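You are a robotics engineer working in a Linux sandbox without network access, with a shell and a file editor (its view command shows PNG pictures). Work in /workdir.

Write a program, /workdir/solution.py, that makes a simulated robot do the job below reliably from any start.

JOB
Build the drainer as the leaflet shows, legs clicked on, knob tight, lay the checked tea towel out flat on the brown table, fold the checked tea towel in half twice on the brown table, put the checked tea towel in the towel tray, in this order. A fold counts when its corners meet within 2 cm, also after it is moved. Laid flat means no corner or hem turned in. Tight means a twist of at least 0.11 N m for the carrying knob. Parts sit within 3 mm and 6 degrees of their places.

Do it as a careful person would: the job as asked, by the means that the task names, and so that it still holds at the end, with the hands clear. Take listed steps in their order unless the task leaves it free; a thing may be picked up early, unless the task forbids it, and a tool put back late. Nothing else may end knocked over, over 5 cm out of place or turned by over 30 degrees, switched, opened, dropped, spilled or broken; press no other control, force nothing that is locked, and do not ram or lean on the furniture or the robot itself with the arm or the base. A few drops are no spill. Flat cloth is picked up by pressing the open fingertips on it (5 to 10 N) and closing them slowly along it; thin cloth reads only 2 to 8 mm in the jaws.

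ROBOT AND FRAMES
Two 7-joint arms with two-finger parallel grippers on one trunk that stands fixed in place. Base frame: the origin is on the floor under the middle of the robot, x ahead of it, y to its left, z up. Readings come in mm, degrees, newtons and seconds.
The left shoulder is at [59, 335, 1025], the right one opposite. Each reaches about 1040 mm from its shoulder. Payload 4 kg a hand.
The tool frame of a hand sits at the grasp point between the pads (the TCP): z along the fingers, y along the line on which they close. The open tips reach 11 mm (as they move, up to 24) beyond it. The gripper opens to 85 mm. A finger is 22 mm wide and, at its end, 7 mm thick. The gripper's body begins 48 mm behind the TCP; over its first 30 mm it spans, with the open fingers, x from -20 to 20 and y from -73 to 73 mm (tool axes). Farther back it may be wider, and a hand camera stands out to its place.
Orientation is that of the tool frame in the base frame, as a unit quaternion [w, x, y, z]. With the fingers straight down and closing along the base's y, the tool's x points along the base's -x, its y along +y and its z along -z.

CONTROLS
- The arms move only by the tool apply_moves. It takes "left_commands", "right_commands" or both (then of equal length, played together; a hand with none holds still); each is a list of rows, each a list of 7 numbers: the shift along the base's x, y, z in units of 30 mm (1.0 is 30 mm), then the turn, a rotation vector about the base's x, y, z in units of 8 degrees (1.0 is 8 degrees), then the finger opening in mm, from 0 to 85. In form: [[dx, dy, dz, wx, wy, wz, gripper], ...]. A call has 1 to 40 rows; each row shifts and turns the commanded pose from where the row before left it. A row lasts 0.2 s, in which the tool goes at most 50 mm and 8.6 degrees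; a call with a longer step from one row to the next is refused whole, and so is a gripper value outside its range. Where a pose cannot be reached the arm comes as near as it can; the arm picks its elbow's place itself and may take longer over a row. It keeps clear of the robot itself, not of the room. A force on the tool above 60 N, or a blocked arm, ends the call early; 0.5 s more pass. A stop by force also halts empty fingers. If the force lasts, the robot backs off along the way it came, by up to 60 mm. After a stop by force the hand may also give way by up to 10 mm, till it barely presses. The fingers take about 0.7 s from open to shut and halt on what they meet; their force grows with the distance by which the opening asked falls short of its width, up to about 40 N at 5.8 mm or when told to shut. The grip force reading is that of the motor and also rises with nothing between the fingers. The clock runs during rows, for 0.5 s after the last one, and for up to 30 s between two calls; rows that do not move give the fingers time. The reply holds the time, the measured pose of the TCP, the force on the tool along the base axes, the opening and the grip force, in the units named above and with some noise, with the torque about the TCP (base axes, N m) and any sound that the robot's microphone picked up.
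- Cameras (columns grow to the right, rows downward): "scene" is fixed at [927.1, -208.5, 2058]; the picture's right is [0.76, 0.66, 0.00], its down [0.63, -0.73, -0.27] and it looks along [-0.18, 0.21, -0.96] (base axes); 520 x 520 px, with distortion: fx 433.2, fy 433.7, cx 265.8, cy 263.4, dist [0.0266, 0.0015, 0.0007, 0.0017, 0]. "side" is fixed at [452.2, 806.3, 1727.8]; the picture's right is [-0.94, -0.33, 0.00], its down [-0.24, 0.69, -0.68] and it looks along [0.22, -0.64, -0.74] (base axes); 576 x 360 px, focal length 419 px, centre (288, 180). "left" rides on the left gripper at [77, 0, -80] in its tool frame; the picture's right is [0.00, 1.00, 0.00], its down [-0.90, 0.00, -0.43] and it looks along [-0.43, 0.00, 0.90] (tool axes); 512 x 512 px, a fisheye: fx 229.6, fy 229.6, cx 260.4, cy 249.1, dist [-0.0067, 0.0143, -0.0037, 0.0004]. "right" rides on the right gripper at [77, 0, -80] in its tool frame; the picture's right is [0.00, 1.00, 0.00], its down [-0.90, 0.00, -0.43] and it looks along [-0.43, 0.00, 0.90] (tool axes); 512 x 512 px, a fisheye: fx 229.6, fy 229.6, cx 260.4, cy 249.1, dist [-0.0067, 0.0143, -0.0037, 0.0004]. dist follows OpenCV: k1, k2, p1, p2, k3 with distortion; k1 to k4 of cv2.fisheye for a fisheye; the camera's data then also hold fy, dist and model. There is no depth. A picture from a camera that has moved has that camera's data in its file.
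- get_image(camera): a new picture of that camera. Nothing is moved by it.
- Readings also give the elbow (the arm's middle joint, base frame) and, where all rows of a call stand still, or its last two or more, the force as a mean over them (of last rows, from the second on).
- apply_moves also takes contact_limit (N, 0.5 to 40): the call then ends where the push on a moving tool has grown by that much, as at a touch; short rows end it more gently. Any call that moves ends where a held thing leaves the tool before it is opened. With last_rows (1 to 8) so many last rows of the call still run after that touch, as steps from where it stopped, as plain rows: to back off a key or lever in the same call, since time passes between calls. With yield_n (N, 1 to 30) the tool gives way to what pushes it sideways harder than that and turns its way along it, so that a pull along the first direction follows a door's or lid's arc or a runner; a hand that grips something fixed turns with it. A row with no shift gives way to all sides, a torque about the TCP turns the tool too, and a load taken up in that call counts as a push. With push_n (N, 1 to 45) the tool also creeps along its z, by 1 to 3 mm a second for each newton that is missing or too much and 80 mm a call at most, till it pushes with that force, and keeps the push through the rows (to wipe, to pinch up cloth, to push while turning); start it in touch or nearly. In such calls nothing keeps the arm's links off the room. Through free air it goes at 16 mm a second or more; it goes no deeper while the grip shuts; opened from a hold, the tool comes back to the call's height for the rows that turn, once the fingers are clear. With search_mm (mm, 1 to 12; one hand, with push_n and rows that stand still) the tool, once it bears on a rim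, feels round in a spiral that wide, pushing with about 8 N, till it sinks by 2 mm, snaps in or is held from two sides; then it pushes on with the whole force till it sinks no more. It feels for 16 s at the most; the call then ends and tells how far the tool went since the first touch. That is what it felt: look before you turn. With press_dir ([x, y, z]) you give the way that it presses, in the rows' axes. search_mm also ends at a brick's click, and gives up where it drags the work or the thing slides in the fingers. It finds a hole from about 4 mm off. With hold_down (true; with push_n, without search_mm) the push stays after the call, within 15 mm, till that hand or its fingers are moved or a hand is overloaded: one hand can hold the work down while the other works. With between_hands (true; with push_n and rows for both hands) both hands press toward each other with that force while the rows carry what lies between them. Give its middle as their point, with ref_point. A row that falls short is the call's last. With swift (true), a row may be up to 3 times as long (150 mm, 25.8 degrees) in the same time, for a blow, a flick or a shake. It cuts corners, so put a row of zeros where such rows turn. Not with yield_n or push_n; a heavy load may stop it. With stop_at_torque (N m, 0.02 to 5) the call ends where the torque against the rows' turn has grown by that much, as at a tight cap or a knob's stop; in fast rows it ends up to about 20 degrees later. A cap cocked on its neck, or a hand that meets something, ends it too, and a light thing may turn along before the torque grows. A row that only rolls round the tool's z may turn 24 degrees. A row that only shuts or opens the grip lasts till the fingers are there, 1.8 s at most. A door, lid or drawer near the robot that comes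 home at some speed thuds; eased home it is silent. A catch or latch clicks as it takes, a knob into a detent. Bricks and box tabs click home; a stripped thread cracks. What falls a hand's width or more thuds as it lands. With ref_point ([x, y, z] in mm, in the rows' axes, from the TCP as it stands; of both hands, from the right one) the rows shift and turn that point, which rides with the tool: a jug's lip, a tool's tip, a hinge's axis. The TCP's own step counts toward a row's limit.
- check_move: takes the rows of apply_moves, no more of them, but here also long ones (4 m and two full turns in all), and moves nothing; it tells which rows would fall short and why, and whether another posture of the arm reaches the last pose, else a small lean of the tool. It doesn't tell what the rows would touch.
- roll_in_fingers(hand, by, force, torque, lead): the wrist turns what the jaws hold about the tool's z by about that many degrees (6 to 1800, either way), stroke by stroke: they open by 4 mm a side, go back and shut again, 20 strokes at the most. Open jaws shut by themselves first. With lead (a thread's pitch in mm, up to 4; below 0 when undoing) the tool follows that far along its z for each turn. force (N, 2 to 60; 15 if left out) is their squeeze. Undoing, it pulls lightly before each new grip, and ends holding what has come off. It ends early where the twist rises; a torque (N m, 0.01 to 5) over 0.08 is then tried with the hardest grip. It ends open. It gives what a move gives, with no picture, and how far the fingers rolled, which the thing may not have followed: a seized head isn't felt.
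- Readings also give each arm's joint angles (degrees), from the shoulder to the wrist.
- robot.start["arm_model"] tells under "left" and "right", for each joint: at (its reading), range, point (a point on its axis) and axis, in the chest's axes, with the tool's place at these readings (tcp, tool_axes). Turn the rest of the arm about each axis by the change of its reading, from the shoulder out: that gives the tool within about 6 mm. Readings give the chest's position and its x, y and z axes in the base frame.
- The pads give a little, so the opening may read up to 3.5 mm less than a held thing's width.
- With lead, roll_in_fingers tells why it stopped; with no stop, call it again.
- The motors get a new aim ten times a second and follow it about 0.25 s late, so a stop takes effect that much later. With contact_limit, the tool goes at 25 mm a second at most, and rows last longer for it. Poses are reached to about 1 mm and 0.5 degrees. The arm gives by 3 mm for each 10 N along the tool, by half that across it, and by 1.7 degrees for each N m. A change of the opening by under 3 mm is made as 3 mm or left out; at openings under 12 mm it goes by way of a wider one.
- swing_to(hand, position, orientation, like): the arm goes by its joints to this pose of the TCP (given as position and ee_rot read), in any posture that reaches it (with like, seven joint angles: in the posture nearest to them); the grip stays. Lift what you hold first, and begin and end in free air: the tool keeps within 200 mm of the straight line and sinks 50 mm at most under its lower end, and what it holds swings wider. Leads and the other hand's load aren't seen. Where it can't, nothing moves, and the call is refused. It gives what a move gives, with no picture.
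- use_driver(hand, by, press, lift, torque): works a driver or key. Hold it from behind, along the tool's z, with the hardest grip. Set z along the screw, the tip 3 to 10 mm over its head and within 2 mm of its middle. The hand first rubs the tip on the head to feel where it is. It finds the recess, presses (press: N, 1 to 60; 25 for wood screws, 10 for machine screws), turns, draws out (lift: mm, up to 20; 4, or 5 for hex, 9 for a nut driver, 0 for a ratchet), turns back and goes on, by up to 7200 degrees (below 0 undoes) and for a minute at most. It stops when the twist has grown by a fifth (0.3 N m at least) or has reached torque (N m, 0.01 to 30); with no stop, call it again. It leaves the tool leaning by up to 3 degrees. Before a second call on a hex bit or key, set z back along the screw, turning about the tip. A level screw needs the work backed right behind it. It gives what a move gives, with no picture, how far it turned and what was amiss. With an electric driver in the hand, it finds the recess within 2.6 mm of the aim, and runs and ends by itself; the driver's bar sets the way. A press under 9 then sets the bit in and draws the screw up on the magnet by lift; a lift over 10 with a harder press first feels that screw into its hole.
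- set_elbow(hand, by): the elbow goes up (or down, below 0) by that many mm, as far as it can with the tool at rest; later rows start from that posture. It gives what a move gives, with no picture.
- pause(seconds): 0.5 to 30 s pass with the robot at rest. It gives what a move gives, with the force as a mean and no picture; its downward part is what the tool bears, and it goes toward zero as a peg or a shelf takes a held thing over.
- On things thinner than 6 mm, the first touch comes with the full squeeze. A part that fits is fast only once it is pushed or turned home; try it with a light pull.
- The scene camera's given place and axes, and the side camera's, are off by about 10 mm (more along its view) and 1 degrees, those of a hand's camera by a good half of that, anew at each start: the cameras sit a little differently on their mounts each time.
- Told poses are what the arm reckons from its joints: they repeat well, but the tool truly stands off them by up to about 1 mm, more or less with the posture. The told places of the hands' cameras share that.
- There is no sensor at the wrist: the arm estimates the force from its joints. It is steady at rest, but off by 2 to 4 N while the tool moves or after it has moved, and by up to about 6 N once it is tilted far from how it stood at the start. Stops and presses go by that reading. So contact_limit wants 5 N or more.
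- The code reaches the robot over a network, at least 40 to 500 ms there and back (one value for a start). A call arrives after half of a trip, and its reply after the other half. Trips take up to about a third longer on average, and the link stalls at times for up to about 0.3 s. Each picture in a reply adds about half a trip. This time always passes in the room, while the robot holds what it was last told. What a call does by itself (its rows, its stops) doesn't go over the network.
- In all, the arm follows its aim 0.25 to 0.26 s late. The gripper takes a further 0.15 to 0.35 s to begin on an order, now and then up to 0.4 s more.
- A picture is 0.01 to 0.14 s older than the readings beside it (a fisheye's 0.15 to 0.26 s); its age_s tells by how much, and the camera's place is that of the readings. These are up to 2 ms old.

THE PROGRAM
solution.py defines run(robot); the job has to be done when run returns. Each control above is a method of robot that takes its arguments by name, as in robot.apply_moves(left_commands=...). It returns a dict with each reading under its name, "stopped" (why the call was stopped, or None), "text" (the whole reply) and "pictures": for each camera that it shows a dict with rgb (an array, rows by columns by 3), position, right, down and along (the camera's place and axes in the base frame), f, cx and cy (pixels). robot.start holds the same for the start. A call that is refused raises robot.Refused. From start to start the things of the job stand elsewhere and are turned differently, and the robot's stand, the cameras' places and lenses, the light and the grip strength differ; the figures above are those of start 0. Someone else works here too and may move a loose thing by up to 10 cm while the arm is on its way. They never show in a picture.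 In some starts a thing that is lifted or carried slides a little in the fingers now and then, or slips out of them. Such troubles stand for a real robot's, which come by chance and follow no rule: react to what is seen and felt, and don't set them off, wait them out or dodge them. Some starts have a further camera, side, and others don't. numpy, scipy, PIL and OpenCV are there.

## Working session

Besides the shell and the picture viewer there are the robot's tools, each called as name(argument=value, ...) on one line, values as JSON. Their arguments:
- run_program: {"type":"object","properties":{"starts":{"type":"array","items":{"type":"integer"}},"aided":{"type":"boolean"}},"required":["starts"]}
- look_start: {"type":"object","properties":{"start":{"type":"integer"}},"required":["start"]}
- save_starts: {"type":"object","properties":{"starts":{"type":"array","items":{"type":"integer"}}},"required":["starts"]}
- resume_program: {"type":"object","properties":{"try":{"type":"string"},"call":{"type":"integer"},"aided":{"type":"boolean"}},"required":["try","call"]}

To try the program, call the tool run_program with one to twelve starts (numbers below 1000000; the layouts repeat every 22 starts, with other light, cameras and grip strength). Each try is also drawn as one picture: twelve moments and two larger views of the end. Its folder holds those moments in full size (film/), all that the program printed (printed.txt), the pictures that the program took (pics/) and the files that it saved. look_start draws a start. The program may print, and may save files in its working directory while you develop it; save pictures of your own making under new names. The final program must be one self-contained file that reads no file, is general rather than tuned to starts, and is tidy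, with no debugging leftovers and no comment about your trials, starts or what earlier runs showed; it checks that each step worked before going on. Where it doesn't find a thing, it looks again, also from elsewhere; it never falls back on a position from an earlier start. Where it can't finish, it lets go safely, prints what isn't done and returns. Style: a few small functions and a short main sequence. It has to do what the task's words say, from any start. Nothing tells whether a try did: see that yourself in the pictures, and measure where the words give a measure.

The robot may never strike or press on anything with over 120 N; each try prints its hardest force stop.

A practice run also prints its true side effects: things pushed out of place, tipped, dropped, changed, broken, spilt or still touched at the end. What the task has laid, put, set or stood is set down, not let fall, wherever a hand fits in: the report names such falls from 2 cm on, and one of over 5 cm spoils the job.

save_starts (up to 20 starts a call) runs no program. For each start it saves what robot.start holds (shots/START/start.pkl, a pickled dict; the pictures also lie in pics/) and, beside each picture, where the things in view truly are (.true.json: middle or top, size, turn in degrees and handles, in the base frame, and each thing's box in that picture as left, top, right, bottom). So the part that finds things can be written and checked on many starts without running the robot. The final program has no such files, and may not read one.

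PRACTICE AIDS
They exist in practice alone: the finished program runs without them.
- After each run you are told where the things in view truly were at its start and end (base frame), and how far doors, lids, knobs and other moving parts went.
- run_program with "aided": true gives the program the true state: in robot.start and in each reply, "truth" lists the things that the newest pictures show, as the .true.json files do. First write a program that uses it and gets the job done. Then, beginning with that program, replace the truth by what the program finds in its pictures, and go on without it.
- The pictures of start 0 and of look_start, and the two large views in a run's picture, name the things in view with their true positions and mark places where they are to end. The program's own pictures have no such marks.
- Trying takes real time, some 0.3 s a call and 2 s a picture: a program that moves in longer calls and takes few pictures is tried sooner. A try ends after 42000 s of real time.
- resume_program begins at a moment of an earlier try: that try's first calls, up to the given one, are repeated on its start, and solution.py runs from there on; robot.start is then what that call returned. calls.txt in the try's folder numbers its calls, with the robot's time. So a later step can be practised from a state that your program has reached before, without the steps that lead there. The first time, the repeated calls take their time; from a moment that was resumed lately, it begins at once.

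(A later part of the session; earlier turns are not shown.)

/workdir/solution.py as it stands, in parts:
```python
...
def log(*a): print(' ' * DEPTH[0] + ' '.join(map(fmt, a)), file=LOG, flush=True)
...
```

run_program(starts=[222,223,224,226,228,230,232,233,235,237,238,239], aided=true)

```text
start 222: the program ran to its end; ended at 786 s after 395 calls; force stops 0; side effects: cd leg on the floor; cd cup on the floor; cd leg on the floor; cd cup on the floor; cd leg on the floor; cd cup on the floor; picture: runs/032_start222/film.png
truly, at the start (base frame, mm): drainer base middle [617.0, 394.0, 754.0], turned -93.0 degrees; hole plate middle [809.0, 345.0, 755.0], turned -97.0 degrees; cutlery cup middle [647.0, 204.0, 789.0], turned -64.0 degrees; cutlery cup middle [723.0, 116.0, 789.0], turned -85.0 degrees; cutlery cup middle [641.0, 85.0, 789.0], turned -87.0 degrees; cutlery cup middle [682.0, -132.0, 789.0], turned -86.0 degrees; marker ring middle [535.0, 45.0, 744.0], turned -74.0 degrees; drainer leg middle [534.0, 238.0, 773.0], turned -78.0 degrees; drainer leg middle [579.0, 164.0, 773.0], turned -55.0 degrees; drainer leg middle [536.0, 123.0, 773.0], turned -66.0 degrees; drainer leg middle [609.0, -37.0, 773.0], turned -59.0 degrees; carrying knob middle [651.0, 14.0, 773.0], turned -84.0 degrees; checked tea towel middle [820.0, -42.0, 759.0], its own corners [[788.0, -34.0, 741.0], [814.0, -189.0, 741.0], [760.0, 1.0, 767.0], [782.0, 147.0, 746.0]], 17% lying open; brown table top [810.0, -10.0, 740.0], turned -90.0 degrees; towel tray top [695.0, -420.0, 744.0], turned -90.0 degrees; towel tray middle [695.0, -420.0, 755.0], turned -90.0 degrees
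truly, at the end (base frame, mm): drainer base middle [617.0, 394.0, 754.0], turned -93.0 degrees; hole plate middle [809.0, 346.0, 755.0], turned -97.0 degrees; cutlery cup middle [635.0, -335.0, 26.0], turned 20.0 degrees; cutlery cup middle [140.0, 503.0, 26.0], turned -106.0 degrees; cutlery cup middle [190.0, 381.0, 26.0], turned -70.0 degrees; cutlery cup middle [333.0, -142.0, 26.0], turned 88.0 degrees; marker ring middle [496.0, -27.0, 4.0], turned -40.0 degrees; drainer leg middle [430.0, 240.0, 33.0], turned -80.0 degrees; drainer leg middle [465.0, 155.0, 8.0], turned -108.0 degrees; drainer leg middle [219.0, 357.0, 8.0], turned 110.0 degrees; drainer leg middle [468.0, -309.0, 33.0], turned -39.0 degrees; carrying knob middle [509.0, -165.0, 13.0], turned -124.0 degrees; checked tea towel middle [698.0, -42.0, 750.0], its own corners [[877.0, 39.0, 741.0], [764.0, -174.0, 741.0], [555.0, -171.0, 741.0], [591.0, 212.0, 753.0]], 53% lying open; brown table top [810.0, -10.0, 740.0], turned -90.0 degrees; towel tray top [695.0, -420.0, 744.0], turned -90.0 degrees; towel tray middle [695.0, -420.0, 755.0], turned -90.0 degrees
ERROR TimeoutError('cap')
t 785.5

start 223: the program ran to its end; ended at 790 s after 353 calls; force stops 0; side effects: cd leg on the floor; cd cup on the floor; cd leg on the floor; cd leg on the floor; cd cup on the floor; cd leg on the floor; picture: runs/032_start223/film.png
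truly, at the start (base frame, mm): drainer base middle [618.0, 369.0, 754.0], turned -92.0 degrees; hole plate middle [809.0, 372.0, 755.0], turned -88.0 degrees; cutlery cup middle [679.0, 214.0, 789.0], turned -74.0 degrees; cutlery cup middle [707.0, 41.0, 789.0], turned -75.0 degrees; cutlery cup middle [699.0, -43.0, 789.0], turned -92.0 degrees; cutlery cup middle [705.0, -135.0, 789.0], turned -71.0 degrees; marker ring middle [557.0, -126.0, 744.0], turned -111.0 degrees; drainer leg middle [543.0, 226.0, 773.0], turned -117.0 degrees; drainer leg middle [592.0, 142.0, 773.0], turned -73.0 degrees; drainer leg middle [561.0, 179.0, 773.0], turned -89.0 degrees; drainer leg middle [678.0, 121.0, 773.0], turned -54.0 degrees; carrying knob middle [559.0, 5.0, 773.0], turned -57.0 degrees; checked tea towel middle [820.0, -42.0, 759.0], its own corners [[788.0, -34.0, 741.0], [814.0, -189.0, 741.0], [760.0, 1.0, 767.0], [782.0, 147.0, 746.0]], 17% lying open; brown table top [810.0, -10.0, 740.0], turned -90.0 degrees; towel tray top [695.0, -420.0, 744.0], turned -90.0 degrees; towel tray middle [695.0, -420.0, 755.0], turned -90.0 degrees
truly, at the end (base frame, mm): drainer base middle [618.0, 369.0, 754.0], turned -92.0 degrees; hole plate middle [809.0, 372.0, 755.0], turned -88.0 degrees; cutlery cup middle [312.0, 116.0, 26.0], turned -51.0 degrees; cutlery cup middle [179.0, -137.0, 71.0], turned 119.0 degrees; cutlery cup middle [321.0, -134.0, 49.0], turned -74.0 degrees; cutlery cup middle [-460.0, -862.0, 26.0], turned -88.0 degrees; marker ring middle [455.0, -115.0, 4.0], turned 128.0 degrees; drainer leg middle [487.0, 194.0, 8.0], turned -121.0 degrees; drainer leg middle [228.0, -269.0, 8.0], turned 166.0 degrees; drainer leg middle [451.0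, 406.0, 8.0], turned 31.0 degrees; drainer leg middle [397.0, 304.0, 8.0], turned 9.0 degrees; carrying knob middle [297.0, -565.0, 13.0], turned -36.0 degrees; checked tea towel middle [730.0, 27.0, 746.0], its own corners [[734.0, 208.0, 742.0], [787.0, -266.0, 741.0], [479.0, -118.0, 740.0], [741.0, 281.0, 742.0]], 67% lying open; brown table top [810.0, -10.0, 740.0], turned -90.0 degrees; towel tray top [695.0, -420.0, 744.0], turned -90.0 degrees; leaflet middle [1012.0, 372.0, 873.0], turned -91.0 degrees
ERROR TimeoutError('cap')
t 790.1

start 224: the program ran to its end; ended at 781 s after 442 calls; force stops 0; side effects: cd leg on the floor; cd cup on the floor; cd leg on the floor; cd leg on the floor; cd cup on the floor; cd leg on the floor; picture: runs/032_start224/film.png
truly, at the start (base frame, mm): drainer base middle [598.0, 336.0, 754.0], turned -90.0 degrees; hole plate middle [797.0, 402.0, 755.0], turned -88.0 degrees; cutlery cup middle [763.0, 250.0, 789.0], turned -99.0 degrees; cutlery cup middle [677.0, 112.0, 789.0], turned -67.0 degrees; cutlery cup middle [673.0, 24.0, 789.0], turned -90.0 degrees; cutlery cup middle [709.0, -93.0, 789.0], turned -66.0 degrees; marker ring middle [581.0, -117.0, 744.0], turned -93.0 degrees; drainer leg middle [555.0, 217.0, 773.0], turned -117.0 degrees; drainer leg middle [653.0, 184.0, 773.0], turned -104.0 degrees; drainer leg middle [583.0, 142.0, 773.0], turned -100.0 degrees; drainer leg middle [571.0, -7.0, 773.0], turned -70.0 degrees; carrying knob middle [596.0, 56.0, 773.0], turned -94.0 degrees; checked tea towel middle [820.0, -42.0, 759.0], its own corners [[788.0, -34.0, 741.0], [814.0, -189.0, 741.0], [760.0, 1.0, 767.0], [782.0, 147.0, 746.0]], 17% lying open; brown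 table top [810.0, -10.0, 740.0], turned -90.0 degrees; towel tray top [695.0, -420.0, 744.0], turned -90.0 degrees; towel tray middle [695.0, -420.0, 755.0], turned -90.0 degrees
truly, at the end (base frame, mm): drainer base middle [598.0, 336.0, 754.0], turned -90.0 degrees; hole plate middle [797.0, 402.0, 755.0], turned -88.0 degrees; cutlery cup middle [-164.0, 231.0, 26.0], turned 97.0 degrees; cutlery cup middle [207.0, 7.0, 71.0], turned -102.0 degrees; cutlery cup middle [673.0, -315.0, 26.0], turned -130.0 degrees; cutlery cup middle [297.0, -90.0, 49.0], turned 81.0 degrees; marker ring middle [401.0, -182.0, 4.0], turned -105.0 degrees; drainer leg middle [275.0, 38.0, 8.0], turned -63.0 degrees; drainer leg middle [407.0, 238.0, 8.0], turned -160.0 degrees; drainer leg middle [518.0, 115.0, 8.0], turned 2.0 degrees; drainer leg middle [303.0, -320.0, 8.0], turned 144.0 degrees; carrying knob middle [400.0, 110.0, 13.0], turned -104.0 degrees; checked tea towel middle [755.0, -30.0, 744.0], its own corners [[754.0, 169.0, 741.0], [876.0, -248.0, 754.0], [562.0, -263.0, 741.0], [631.0, 247.0, 741.0]], 71% lying open; brown table top [810.0, -10.0, 740.0], turned -90.0 degrees; towel tray top [695.0, -420.0, 744.0], turned -90.0 degrees; leaflet middle [1019.0, 376.0, 873.0], turned -88.0 degrees
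ERROR TimeoutError('cap')
t 780.7

start 226: the program ran to its end; ended at 786 s after 476 calls; force stops 0; side effects: cd leg on the floor; cd cup on the floor; cd leg on the floor; cd cup on the floor; cd leg on the floor; cd cup on the floor; picture: runs/032_start226/film.png
truly, at the start (base frame, mm): drainer base middle [621.0, 420.0, 754.0], turned -91.0 degrees; hole plate middle [811.0, 383.0, 755.0], turned -96.0 degrees; cutlery cup middle [623.0, 234.0, 789.0], turned -100.0 degrees; cutlery cup middle [720.0, 96.0, 789.0], turned -86.0 degrees; cutlery cup middle [659.0, 21.0, 789.0], turned -87.0 degrees; cutlery cup middle [656.0, -65.0, 789.0], turned -70.0 degrees; marker ring middle [648.0, -171.0, 744.0], turned -124.0 degrees; drainer leg middle [552.0, 275.0, 773.0], turned -107.0 degrees; drainer leg middle [624.0, 291.0, 773.0], turned -117.0 degrees; drainer leg middle [557.0, 232.0, 773.0], turned -80.0 degrees; drainer leg middle [616.0, 141.0, 773.0], turned -104.0 degrees; carrying knob middle [623.0, 81.0, 773.0], turned -96.0 degrees; checked tea towel middle [820.0, -42.0, 759.0], its own corners [[788.0, -34.0, 741.0], [814.0, -189.0, 741.0], [760.0, 1.0, 767.0], [782.0, 147.0, 746.0]], 17% lying open; brown table top [810.0, -10.0, 740.0], turned -90.0 degrees; towel tray top [695.0, -420.0, 744.0], turned -90.0 degrees
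truly, at the end (base frame, mm): drainer base middle [621.0, 420.0, 754.0], turned -91.0 degrees; hole plate middle [811.0, 383.0, 755.0], turned -96.0 degrees; cutlery cup middle [223.0, -336.0, 26.0], turned -38.0 degrees; cutlery cup middle [674.0, 185.0, 26.0], turned -72.0 degrees; cutlery cup middle [552.0, -328.0, 26.0], turned -151.0 degrees; cutlery cup middle [51.0, -331.0, 26.0], turned 98.0 degrees; marker ring middle [427.0, -198.0, 4.0], turned -139.0 degrees; drainer leg middle [510.0, 367.0, 8.0], turned 144.0 degrees; drainer leg middle [430.0, 486.0, 8.0], turned -180.0 degrees; drainer leg middle [406.0, 334.0, 8.0], turned 64.0 degrees; drainer leg middle [410.0, 194.0, 8.0], turned 21.0 degrees; carrying knob middle [434.0, -40.0, 13.0], turned 57.0 degrees; checked tea towel middle [624.0, -7.0, 1000.0], its own corners [[676.0, 173.0, 1147.0], [675.0, -180.0, 1130.0], [629.0, -214.0, 842.0], [641.0, 221.0, 864.0]], 22% lying open; brown table top [810.0, -10.0, 740.0], turned -90.0 degrees; towel tray top [695.0, -420.0, 744.0], turned -90.0 degrees
ERROR TimeoutError('cap')
t 786.3

start 228: the program ran to its end; ended at 786 s after 439 calls; force stops 0; side effects: cd leg on the floor; cd cup on the floor; cd leg on the floor; cd cup on the floor; cd leg on the floor; cd cup on the floor; picture: runs/032_start228/film.png
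truly, at the start (base frame, mm): drainer base middle [610.0, 360.0, 754.0], turned -93.0 degrees; hole plate middle [810.0, 319.0, 755.0], turned -82.0 degrees; cutlery cup middle [724.0, 118.0, 789.0], turned -62.0 degrees; cutlery cup middle [631.0, 127.0, 789.0], turned -85.0 degrees; cutlery cup middle [685.0, 30.0, 789.0], turned -119.0 degrees; cutlery cup middle [674.0, -100.0, 789.0], turned -75.0 degrees; marker ring middle [561.0, 87.0, 744.0], turned -68.0 degrees; drainer leg middle [664.0, 200.0, 773.0], turned -87.0 degrees; drainer leg middle [562.0, 227.0, 773.0], turned -102.0 degrees; drainer leg middle [556.0, 186.0, 773.0], turned -104.0 degrees; drainer leg middle [634.0, -36.0, 773.0], turned -60.0 degrees; carrying knob middle [599.0, 25.0, 773.0], turned -60.0 degrees; checked tea towel middle [820.0, -42.0, 759.0], its own corners [[788.0, -34.0, 741.0], [814.0, -189.0, 741.0], [760.0, 1.0, 767.0], [782.0, 147.0, 746.0]], 17% lying open; brown table top [810.0, -10.0, 740.0], turned -90.0 degrees; towel tray top [695.0, -420.0, 744.0], turned -90.0 degrees
truly, at the end (base frame, mm): drainer base middle [610.0, 360.0, 754.0], turned -93.0 degrees; hole plate middle [817.0, 323.0, 755.0], turned -80.0 degrees; cutlery cup middle [227.0, 185.0, 26.0], turned -172.0 degrees; cutlery cup middle [122.0, 254.0, 25.0], turned 90.0 degrees; cutlery cup middle [499.0, -263.0, 26.0], turned 112.0 degrees; cutlery cup middle [553.0, -13.0, 26.0], turned -53.0 degrees; marker ring middle [335.0, -2.0, 4.0], turned 6.0 degrees; drainer leg middle [539.0, 188.0, 8.0], turned 146.0 degrees; drainer leg middle [439.0, 387.0, 8.0], turned -84.0 degrees; drainer leg middle [405.0, 187.0, 8.0], turned 80.0 degrees; drainer leg middle [423.0, -31.0, 8.0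], turned 70.0 degrees; carrying knob middle [396.0, -209.0, 13.0], turned -4.0 degrees; checked tea towel middle [625.0, -30.0, 736.0], its own corners [[801.0, 221.0, 753.0], [819.0, -268.0, 741.0], [479.0, -291.0, 698.0], [490.0, 217.0, 679.0]], 85% lying open; brown table top [810.0, -10.0, 740.0], turned -90.0 degrees; towel tray top [695.0, -420.0, 744.0], turned -90.0 degrees; towel tray middle [695.0, -420.0, 755.0], turned -90.0 degrees
ERROR TimeoutError('cap')
t 786.0

start 230: the program ran to its end; ended at 786 s after 475 calls; force stops 0; side effects: cd leg on the floor; cd cup on the floor; cd leg on the floor; cd cup on the floor; cd leg on the floor; cd cup on the floor; picture: runs/032_start230/film.png
truly, at the start (base frame, mm): drainer base middle [613.0, 371.0, 754.0], turned -85.0 degrees; hole plate middle [823.0, 326.0, 755.0], turned -82.0 degrees; cutlery cup middle [636.0, 225.0, 789.0], turned -68.0 degrees; cutlery cup middle [722.0, 146.0, 789.0], turned -64.0 degrees; cutlery cup middle [703.0, -31.0, 789.0], turned -88.0 degrees; cutlery cup middle [693.0, 50.0, 789.0], turned -116.0 degrees; marker ring middle [602.0, -139.0, 744.0], turned -71.0 degrees; drainer leg middle [535.0, 222.0, 773.0], turned -96.0 degrees; drainer leg middle [659.0, 122.0, 773.0], turned -119.0 degrees; drainer leg middle [572.0, 253.0, 773.0], turned -85.0 degrees; drainer leg middle [580.0, 90.0, 773.0], turned -78.0 degrees; carrying knob middle [613.0, -30.0, 773.0], turned -82.0 degrees; checked tea towel middle [820.0, -42.0, 759.0], its own corners [[788.0, -34.0, 741.0], [814.0, -189.0, 741.0], [760.0, 1.0, 767.0], [782.0, 147.0, 746.0]], 17% lying open; towel tray top [695.0, -420.0, 744.0], turned -90.0 degrees
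truly, at the end (base frame, mm): drainer base middle [613.0, 371.0, 754.0], turned -85.0 degrees; hole plate middle [829.0, 328.0, 755.0], turned -85.0 degrees; cutlery cup middle [650.0, -499.0, 26.0], turned 22.0 degrees; cutlery cup middle [342.0, -131.0, 26.0], turned -58.0 degrees; cutlery cup middle [482.0, -149.0, 49.0], turned -77.0 degrees; cutlery cup middle [385.0, 564.0, 26.0], turned 146.0 degrees; marker ring middle [337.0, -342.0, 4.0], turned -98.0 degrees; drainer leg middle [342.0, 56.0, 8.0], turned 163.0 degrees; drainer leg middle [418.0, 71.0, 8.0], turned 160.0 degrees; drainer leg middle [395.0, 266.0, 8.0], turned -114.0 degrees; drainer leg middle [431.0, 111.0, 33.0], turned -92.0 degrees; carrying knob middle [485.0, -185.0, 13.0], turned -88.0 degrees; checked tea towel middle [695.0, -106.0, 744.0], its own corners [[921.0, 87.0, 741.0], [775.0, -287.0, 741.0], [483.0, -192.0, 741.0], [556.0, 153.0, 741.0]], 76% lying open; brown table top [810.0, -10.0, 740.0], turned -90.0 degrees; towel tray top [695.0, -420.0, 744.0], turned -90.0 degrees; towel tray middle [695.0, -420.0, 755.0], turned -90.0 degrees
ERROR TimeoutError('cap')
t 785.8

start 232: the program ran to its end; ended at 791 s after 423 calls; force stops 0; side effects: cd leg on the floor; cd leg on the floor; cd cup on the floor; cd leg on the floor; cd cup on the floor; cd leg on the floor; picture: runs/032_start232/film.png
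truly, at the start (base frame, mm): drainer base middle [621.0, 352.0, 754.0], turned -89.0 degrees; hole plate middle [807.0, 352.0, 755.0], turned -84.0 degrees; cutlery cup middle [720.0, 103.0, 789.0], turned -55.0 degrees; cutlery cup middle [658.0, 212.0, 789.0], turned -84.0 degrees; cutlery cup middle [717.0, -66.0, 789.0], turned -104.0 degrees; cutlery cup middle [625.0, 50.0, 789.0], turned -80.0 degrees; marker ring middle [630.0, -129.0, 744.0], turned -56.0 degrees; drainer leg middle [592.0, 149.0, 773.0], turned -93.0 degrees; drainer leg middle [532.0, 180.0, 773.0], turned -97.0 degrees; drainer leg middle [685.0, 6.0, 773.0], turned -93.0 degrees; drainer leg middle [570.0, 63.0, 773.0], turned -104.0 degrees; carrying knob middle [552.0, 20.0, 773.0], turned -97.0 degrees; checked tea towel middle [820.0, -42.0, 759.0], its own corners [[788.0, -34.0, 741.0], [814.0, -189.0, 741.0], [760.0, 1.0, 767.0], [782.0, 147.0, 746.0]], 17% lying open; brown table top [810.0, -10.0, 740.0], turned -90.0 degrees; towel tray top [695.0, -420.0, 744.0], turned -90.0 degrees; towel tray middle [695.0, -420.0, 755.0], turned -90.0 degrees
truly, at the end (base frame, mm): drainer base middle [621.0, 352.0, 754.0], turned -89.0 degrees; hole plate middle [807.0, 352.0, 755.0], turned -84.0 degrees; cutlery cup middle [174.0, 35.0, 95.0], turned -63.0 degrees; cutlery cup middle [181.0, -425.0, 26.0], turned -16.0 degrees; cutlery cup middle [605.0, 46.0, 26.0], turned -44.0 degrees; cutlery cup middle [513.0, 73.0, 26.0], turned 9.0 degrees; marker ring middle [430.0, -135.0, 4.0], turned 47.0 degrees; drainer leg middle [385.0, -218.0, 8.0], turned -55.0 degrees; drainer leg middle [432.0, 613.0, 8.0], turned -155.0 degrees; drainer leg middle [486.0, 144.0, 8.0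], turned 154.0 degrees; drainer leg middle [345.0, 142.0, 8.0], turned 5.0 degrees; carrying knob middle [288.0, -63.0, 13.0], turned -149.0 degrees; checked tea towel middle [763.0, -55.0, 747.0], its own corners [[836.0, 155.0, 741.0], [859.0, -234.0, 741.0], [607.0, -224.0, 741.0], [546.0, 131.0, 741.0]], 65% lying open; brown table top [810.0, -10.0, 740.0], turned -90.0 degrees; towel tray top [695.0, -420.0, 744.0], turned -90.0 degrees; leaflet middle [1008.0, 255.0, 873.0], turned -90.0 degrees
ERROR TimeoutError('cap')
t 790.6

start 233: the program ran to its end; ended at 784 s after 455 calls; force stops 0; side effects: cd leg on the floor; cd cup on the floor; cd leg on the floor; cd cup on the floor; cd leg on the floor; cd leg on the floor; picture: runs/032_start233/film.png
truly, at the start (base frame, mm): drainer base middle [627.0, 373.0, 754.0], turned -88.0 degrees; hole plate middle [812.0, 411.0, 755.0], turned -88.0 degrees; cutlery cup middle [665.0, 212.0, 789.0], turned -103.0 degrees; cutlery cup middle [706.0, 61.0, 789.0], turned -90.0 degrees; cutlery cup middle [641.0, 129.0, 789.0], turned -89.0 degrees; cutlery cup middle [641.0, -75.0, 789.0], turned -112.0 degrees; marker ring middle [627.0, -177.0, 744.0], turned -88.0 degrees; drainer leg middle [589.0, 203.0, 773.0], turned -67.0 degrees; drainer leg middle [535.0, 244.0, 773.0], turned -79.0 degrees; drainer leg middle [602.0, 256.0, 773.0], turned -75.0 degrees; drainer leg middle [681.0, -2.0, 773.0], turned -75.0 degrees; carrying knob middle [561.0, 27.0, 773.0], turned -101.0 degrees; checked tea towel middle [820.0, -42.0, 759.0], its own corners [[788.0, -34.0, 741.0], [814.0, -189.0, 741.0], [760.0, 1.0, 767.0], [782.0, 147.0, 746.0]], 17% lying open; brown table top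 [810.0, -10.0, 740.0], turned -90.0 degrees; towel tray top [695.0, -420.0, 744.0], turned -90.0 degrees; towel tray middle [695.0, -420.0, 755.0], turned -90.0 degrees
truly, at the end (base frame, mm): drainer base middle [627.0, 373.0, 754.0], turned -88.0 degrees; hole plate middle [812.0, 411.0, 755.0], turned -88.0 degrees; cutlery cup middle [480.0, 603.0, 26.0], turned 62.0 degrees; cutlery cup middle [769.0, 362.0, 26.0], turned -53.0 degrees; cutlery cup middle [164.0, 71.0, 95.0], turned -110.0 degrees; cutlery cup middle [348.0, -67.0, 26.0], turned -141.0 degrees; marker ring middle [447.0, -184.0, 17.0], turned -14.0 degrees; drainer leg middle [426.0, 227.0, 8.0], turned 26.0 degrees; drainer leg middle [439.0, 413.0, 8.0], turned -9.0 degrees; drainer leg middle [380.0, 132.0, 8.0], turned 100.0 degrees; drainer leg middle [558.0, 122.0, 8.0], turned 85.0 degrees; carrying knob middle [200.0, -210.0, 13.0], turned 89.0 degrees; checked tea towel middle [724.0, 48.0, 748.0], its own corners [[787.0, 199.0, 742.0], [855.0, -106.0, 741.0], [565.0, -189.0, 741.0], [618.0, 197.0, 741.0]], 60% lying open; brown table top [810.0, -10.0, 740.0], turned -90.0 degrees; towel tray top [695.0, -420.0, 744.0], turned -90.0 degrees; towel tray middle [695.0, -420.0, 755.0], turned -90.0 degrees
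ERROR TimeoutError('cap')
t 783.6

start 235: the program ran to its end; ended at 782 s after 445 calls; force stops 0; side effects: cd leg on the floor; cd cup on the floor; cd leg on the floor; cd cup on the floor; cd leg on the floor; cd cup on the floor; picture: runs/032_start235/film.png
truly, at the start (base frame, mm): drainer base middle [622.0, 400.0, 754.0], turned -83.0 degrees; hole plate middle [812.0, 355.0, 755.0], turned -89.0 degrees; cutlery cup middle [753.0, 220.0, 789.0], turned -86.0 degrees; cutlery cup middle [673.0, 115.0, 789.0], turned -123.0 degrees; cutlery cup middle [675.0, 31.0, 789.0], turned -109.0 degrees; cutlery cup middle [716.0, -141.0, 789.0], turned -71.0 degrees; marker ring middle [565.0, -116.0, 744.0], turned -69.0 degrees; drainer leg middle [662.0, 246.0, 773.0], turned -60.0 degrees; drainer leg middle [607.0, 260.0, 773.0], turned -106.0 degrees; drainer leg middle [605.0, 80.0, 773.0], turned -72.0 degrees; drainer leg middle [615.0, -20.0, 773.0], turned -66.0 degrees; carrying knob middle [634.0, -72.0, 773.0], turned -110.0 degrees; checked tea towel middle [820.0, -42.0, 759.0], its own corners [[788.0, -34.0, 741.0], [814.0, -189.0, 741.0], [760.0, 1.0, 767.0], [782.0, 147.0, 746.0]], 17% lying open; brown table top [810.0, -10.0, 740.0], turned -90.0 degrees; towel tray top [695.0, -420.0, 744.0], turned -90.0 degrees
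truly, at the end (base frame, mm): drainer base middle [622.0, 400.0, 754.0], turned -83.0 degrees; hole plate middle [812.0, 355.0, 755.0], turned -89.0 degrees; cutlery cup middle [-664.0, 417.0, 26.0], turned -10.0 degrees; cutlery cup middle [774.0, -20.0, 26.0], turned -71.0 degrees; cutlery cup middle [730.0, -448.0, 49.0], turned -97.0 degrees; cutlery cup middle [360.0, -51.0, 26.0], turned 31.0 degrees; marker ring middle [305.0, -241.0, 4.0], turned 11.0 degrees; drainer leg middle [263.0, 257.0, 8.0], turned 66.0 degrees; drainer leg middle [872.0, 37.0, 8.0], turned -28.0 degrees; drainer leg middle [353.0, -291.0, 8.0], turned -23.0 degrees; drainer leg middle [751.0, 269.0, 8.0], turned -125.0 degrees; carrying knob middle [507.0, -125.0, 13.0], turned 6.0 degrees; checked tea towel middle [713.0, 52.0, 746.0], its own corners [[817.0, 129.0, 750.0], [832.0, -20.0, 741.0], [568.0, -178.0, 741.0], [556.0, 285.0, 741.0]], 62% lying open; brown table top [810.0, -10.0, 740.0], turned -90.0 degrees; towel tray top [695.0, -420.0, 744.0], turned -90.0 degrees; towel tray middle [695.0, -420.0, 755.0], turned -90.0 degrees
ERROR TimeoutError('cap')
t 781.7

start 237: the program ran to its end; ended at 791 s after 399 calls; force stops 0; side effects: cd leg on the floor; cd cup on the floor; cd leg on the floor; cd cup on the floor; cd leg on the floor; cd cup on the floor; picture: runs/032_start237/film.png
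truly, at the start (base frame, mm): drainer base middle [616.0, 348.0, 754.0], turned -99.0 degrees; hole plate middle [813.0, 370.0, 755.0], turned -88.0 degrees; cutlery cup middle [681.0, 200.0, 789.0], turned -96.0 degrees; cutlery cup middle [615.0, 127.0, 789.0], turned -84.0 degrees; cutlery cup middle [682.0, 32.0, 789.0], turned -79.0 degrees; cutlery cup middle [714.0, -74.0, 789.0], turned -123.0 degrees; marker ring middle [563.0, 63.0, 744.0], turned -90.0 degrees; drainer leg middle [597.0, 193.0, 773.0], turned -89.0 degrees; drainer leg middle [560.0, 169.0, 773.0], turned -78.0 degrees; drainer leg middle [546.0, 133.0, 773.0], turned -98.0 degrees; drainer leg middle [682.0, 94.0, 773.0], turned -118.0 degrees; carrying knob middle [566.0, 7.0, 773.0], turned -108.0 degrees; checked tea towel middle [820.0, -42.0, 759.0], its own corners [[788.0, -34.0, 741.0], [814.0, -189.0, 741.0], [760.0, 1.0, 767.0], [782.0, 147.0, 746.0]], 17% lying open; brown table top [810.0, -10.0, 740.0], turned -90.0 degrees; towel tray top [695.0, -420.0, 744.0], turned -90.0 degrees; towel tray middle [695.0, -420.0, 755.0], turned -90.0 degrees
truly, at the end (base frame, mm): drainer base middle [616.0, 348.0, 754.0], turned -99.0 degrees; hole plate middle [813.0, 370.0, 755.0], turned -88.0 degrees; cutlery cup middle [469.0, 539.0, 26.0], turned 172.0 degrees; cutlery cup middle [424.0, 468.0, 25.0], turned 68.0 degrees; cutlery cup middle [175.0, 358.0, 26.0], turned -29.0 degrees; cutlery cup middle [467.0, -509.0, 26.0], turned 177.0 degrees; marker ring middle [429.0, 141.0, 4.0], turned 94.0 degrees; drainer leg middle [397.0, 157.0, 8.0], turned -21.0 degrees; drainer leg middle [234.0, 473.0, 8.0], turned 39.0 degrees; drainer leg middle [317.0, 96.0, 8.0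], turned -11.0 degrees; drainer leg middle [327.0, -19.0, 8.0], turned 27.0 degrees; carrying knob middle [437.0, -154.0, 13.0], turned 2.0 degrees; checked tea towel middle [773.0, -82.0, 745.0], its own corners [[924.0, 170.0, 749.0], [842.0, -206.0, 741.0], [589.0, -227.0, 741.0], [557.0, 92.0, 741.0]], 69% lying open; brown table top [810.0, -10.0, 740.0], turned -90.0 degrees; towel tray top [695.0, -420.0, 744.0], turned -90.0 degrees; towel tray middle [695.0, -420.0, 755.0], turned -90.0 degrees
ERROR TimeoutError('cap')
t 791.2

start 238: the program ran to its end; ended at 798 s after 380 calls; force stops 0; side effects: cd leg on the floor; cd cup on the floor; cd leg on the floor; cd cup on the floor; cd leg on the floor; cd cup on the floor; picture: runs/032_start238/film.png
truly, at the start (base frame, mm): drainer base middle [614.0, 362.0, 754.0], turned -96.0 degrees; hole plate middle [810.0, 387.0, 755.0], turned -88.0 degrees; cutlery cup middle [711.0, 114.0, 789.0], turned -94.0 degrees; cutlery cup middle [609.0, 108.0, 789.0], turned -87.0 degrees; cutlery cup middle [622.0, 37.0, 789.0], turned -87.0 degrees; cutlery cup middle [714.0, -56.0, 789.0], turned -65.0 degrees; marker ring middle [623.0, -82.0, 744.0], turned -111.0 degrees; drainer leg middle [615.0, 206.0, 773.0], turned -115.0 degrees; drainer leg middle [533.0, 189.0, 773.0], turned -129.0 degrees; drainer leg middle [613.0, 167.0, 773.0], turned -99.0 degrees; drainer leg middle [684.0, 54.0, 773.0], turned -73.0 degrees; carrying knob middle [553.0, 23.0, 773.0], turned -90.0 degrees; checked tea towel middle [820.0, -42.0, 759.0], its own corners [[788.0, -34.0, 741.0], [814.0, -189.0, 741.0], [760.0, 1.0, 767.0], [782.0, 147.0, 746.0]], 17% lying open; brown table top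 [810.0, -10.0, 740.0], turned -90.0 degrees; towel tray top [695.0, -420.0, 744.0], turned -90.0 degrees
truly, at the end (base frame, mm): drainer base middle [614.0, 362.0, 754.0], turned -96.0 degrees; hole plate middle [810.0, 387.0, 755.0], turned -88.0 degrees; cutlery cup middle [251.0, -351.0, 26.0], turned -16.0 degrees; cutlery cup middle [500.0, 579.0, 26.0], turned -116.0 degrees; cutlery cup middle [9.0, 594.0, 26.0], turned 150.0 degrees; cutlery cup middle [272.0, 453.0, 26.0], turned 16.0 degrees; marker ring middle [432.0, -148.0, 4.0], turned -58.0 degrees; drainer leg middle [487.0, 250.0, 8.0], turned -100.0 degrees; drainer leg middle [530.0, 174.0, 8.0], turned -151.0 degrees; drainer leg middle [-447.0, -634.0, 8.0], turned -166.0 degrees; carrying knob middle [368.0, -629.0, 13.0], turned -142.0 degrees; checked tea towel middle [680.0, -39.0, 746.0], its own corners [[855.0, 209.0, 743.0], [807.0, -251.0, 815.0], [500.0, -214.0, 741.0], [500.0, 214.0, 751.0]], 89% lying open; brown table top [810.0, -10.0, 740.0], turned -90.0 degrees; towel tray top [695.0, -420.0, 744.0], turned -90.0 degrees; towel tray middle [695.0, -420.0, 755.0], turned -90.0 degrees
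ERROR TimeoutError('cap')
t 797.7

start 239: the program ran to its end; ended at 780 s after 473 calls; force stops 0; side effects: cd leg on the floor; cd cup on the floor; cd leg on the floor; cd cup on the floor; cd leg on the floor; cd cup on the floor; picture: runs/032_start239/film.png
truly, at the start (base frame, mm): drainer base middle [614.0, 406.0, 754.0], turned -84.0 degrees; hole plate middle [817.0, 376.0, 755.0], turned -84.0 degrees; cutlery cup middle [711.0, 206.0, 789.0], turned -69.0 degrees; cutlery cup middle [636.0, 123.0, 789.0], turned -75.0 degrees; cutlery cup middle [713.0, 98.0, 789.0], turned -90.0 degrees; cutlery cup middle [653.0, -121.0, 789.0], turned -111.0 degrees; marker ring middle [596.0, -49.0, 744.0], turned -72.0 degrees; drainer leg middle [593.0, 234.0, 773.0], turned -121.0 degrees; drainer leg middle [530.0, 199.0, 773.0], turned -105.0 degrees; drainer leg middle [565.0, 168.0, 773.0], turned -104.0 degrees; drainer leg middle [681.0, -3.0, 773.0], turned -67.0 degrees; carrying knob middle [599.0, 10.0, 773.0], turned -84.0 degrees; checked tea towel middle [820.0, -42.0, 759.0], its own corners [[788.0, -34.0, 741.0], [814.0, -189.0, 741.0], [760.0, 1.0, 767.0], [782.0, 147.0, 746.0]], 17% lying open; brown table top [810.0, -10.0, 740.0], turned -90.0 degrees; towel tray top [695.0, -420.0, 744.0], turned -90.0 degrees; towel tray middle [695.0, -420.0, 755.0], turned -90.0 degrees
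truly, at the end (base frame, mm): drainer base middle [614.0, 406.0, 754.0], turned -84.0 degrees; hole plate middle [817.0, 376.0, 755.0], turned -84.0 degrees; cutlery cup middle [520.0, 481.0, 26.0], turned -76.0 degrees; cutlery cup middle [547.0, 190.0, 26.0], turned -60.0 degrees; cutlery cup middle [-332.0, 568.0, 26.0], turned -121.0 degrees; cutlery cup middle [462.0, -428.0, 26.0], turned -174.0 degrees; marker ring middle [429.0, -110.0, 4.0], turned -96.0 degrees; drainer leg middle [446.0, 267.0, 8.0], turned 153.0 degrees; drainer leg middle [426.0, 449.0, 8.0], turned -3.0 degrees; drainer leg middle [386.0, 182.0, 8.0], turned -107.0 degrees; drainer leg middle [448.0, -165.0, 8.0], turned 40.0 degrees; carrying knob middle [163.0, -380.0, 13.0], turned 75.0 degrees; checked tea towel middle [716.0, 44.0, 743.0], its own corners [[865.0, 187.0, 742.0], [912.0, -192.0, 741.0], [540.0, -212.0, 742.0], [543.0, 303.0, 741.0]], 89% lying open; brown table top [810.0, -10.0, 740.0], turned -90.0 degrees; towel tray top [695.0, -420.0, 744.0], turned -90.0 degrees; leaflet middle [1023.0, 348.0, 873.0], turned -90.0 degrees
ERROR TimeoutError('cap')
t 779.7
```

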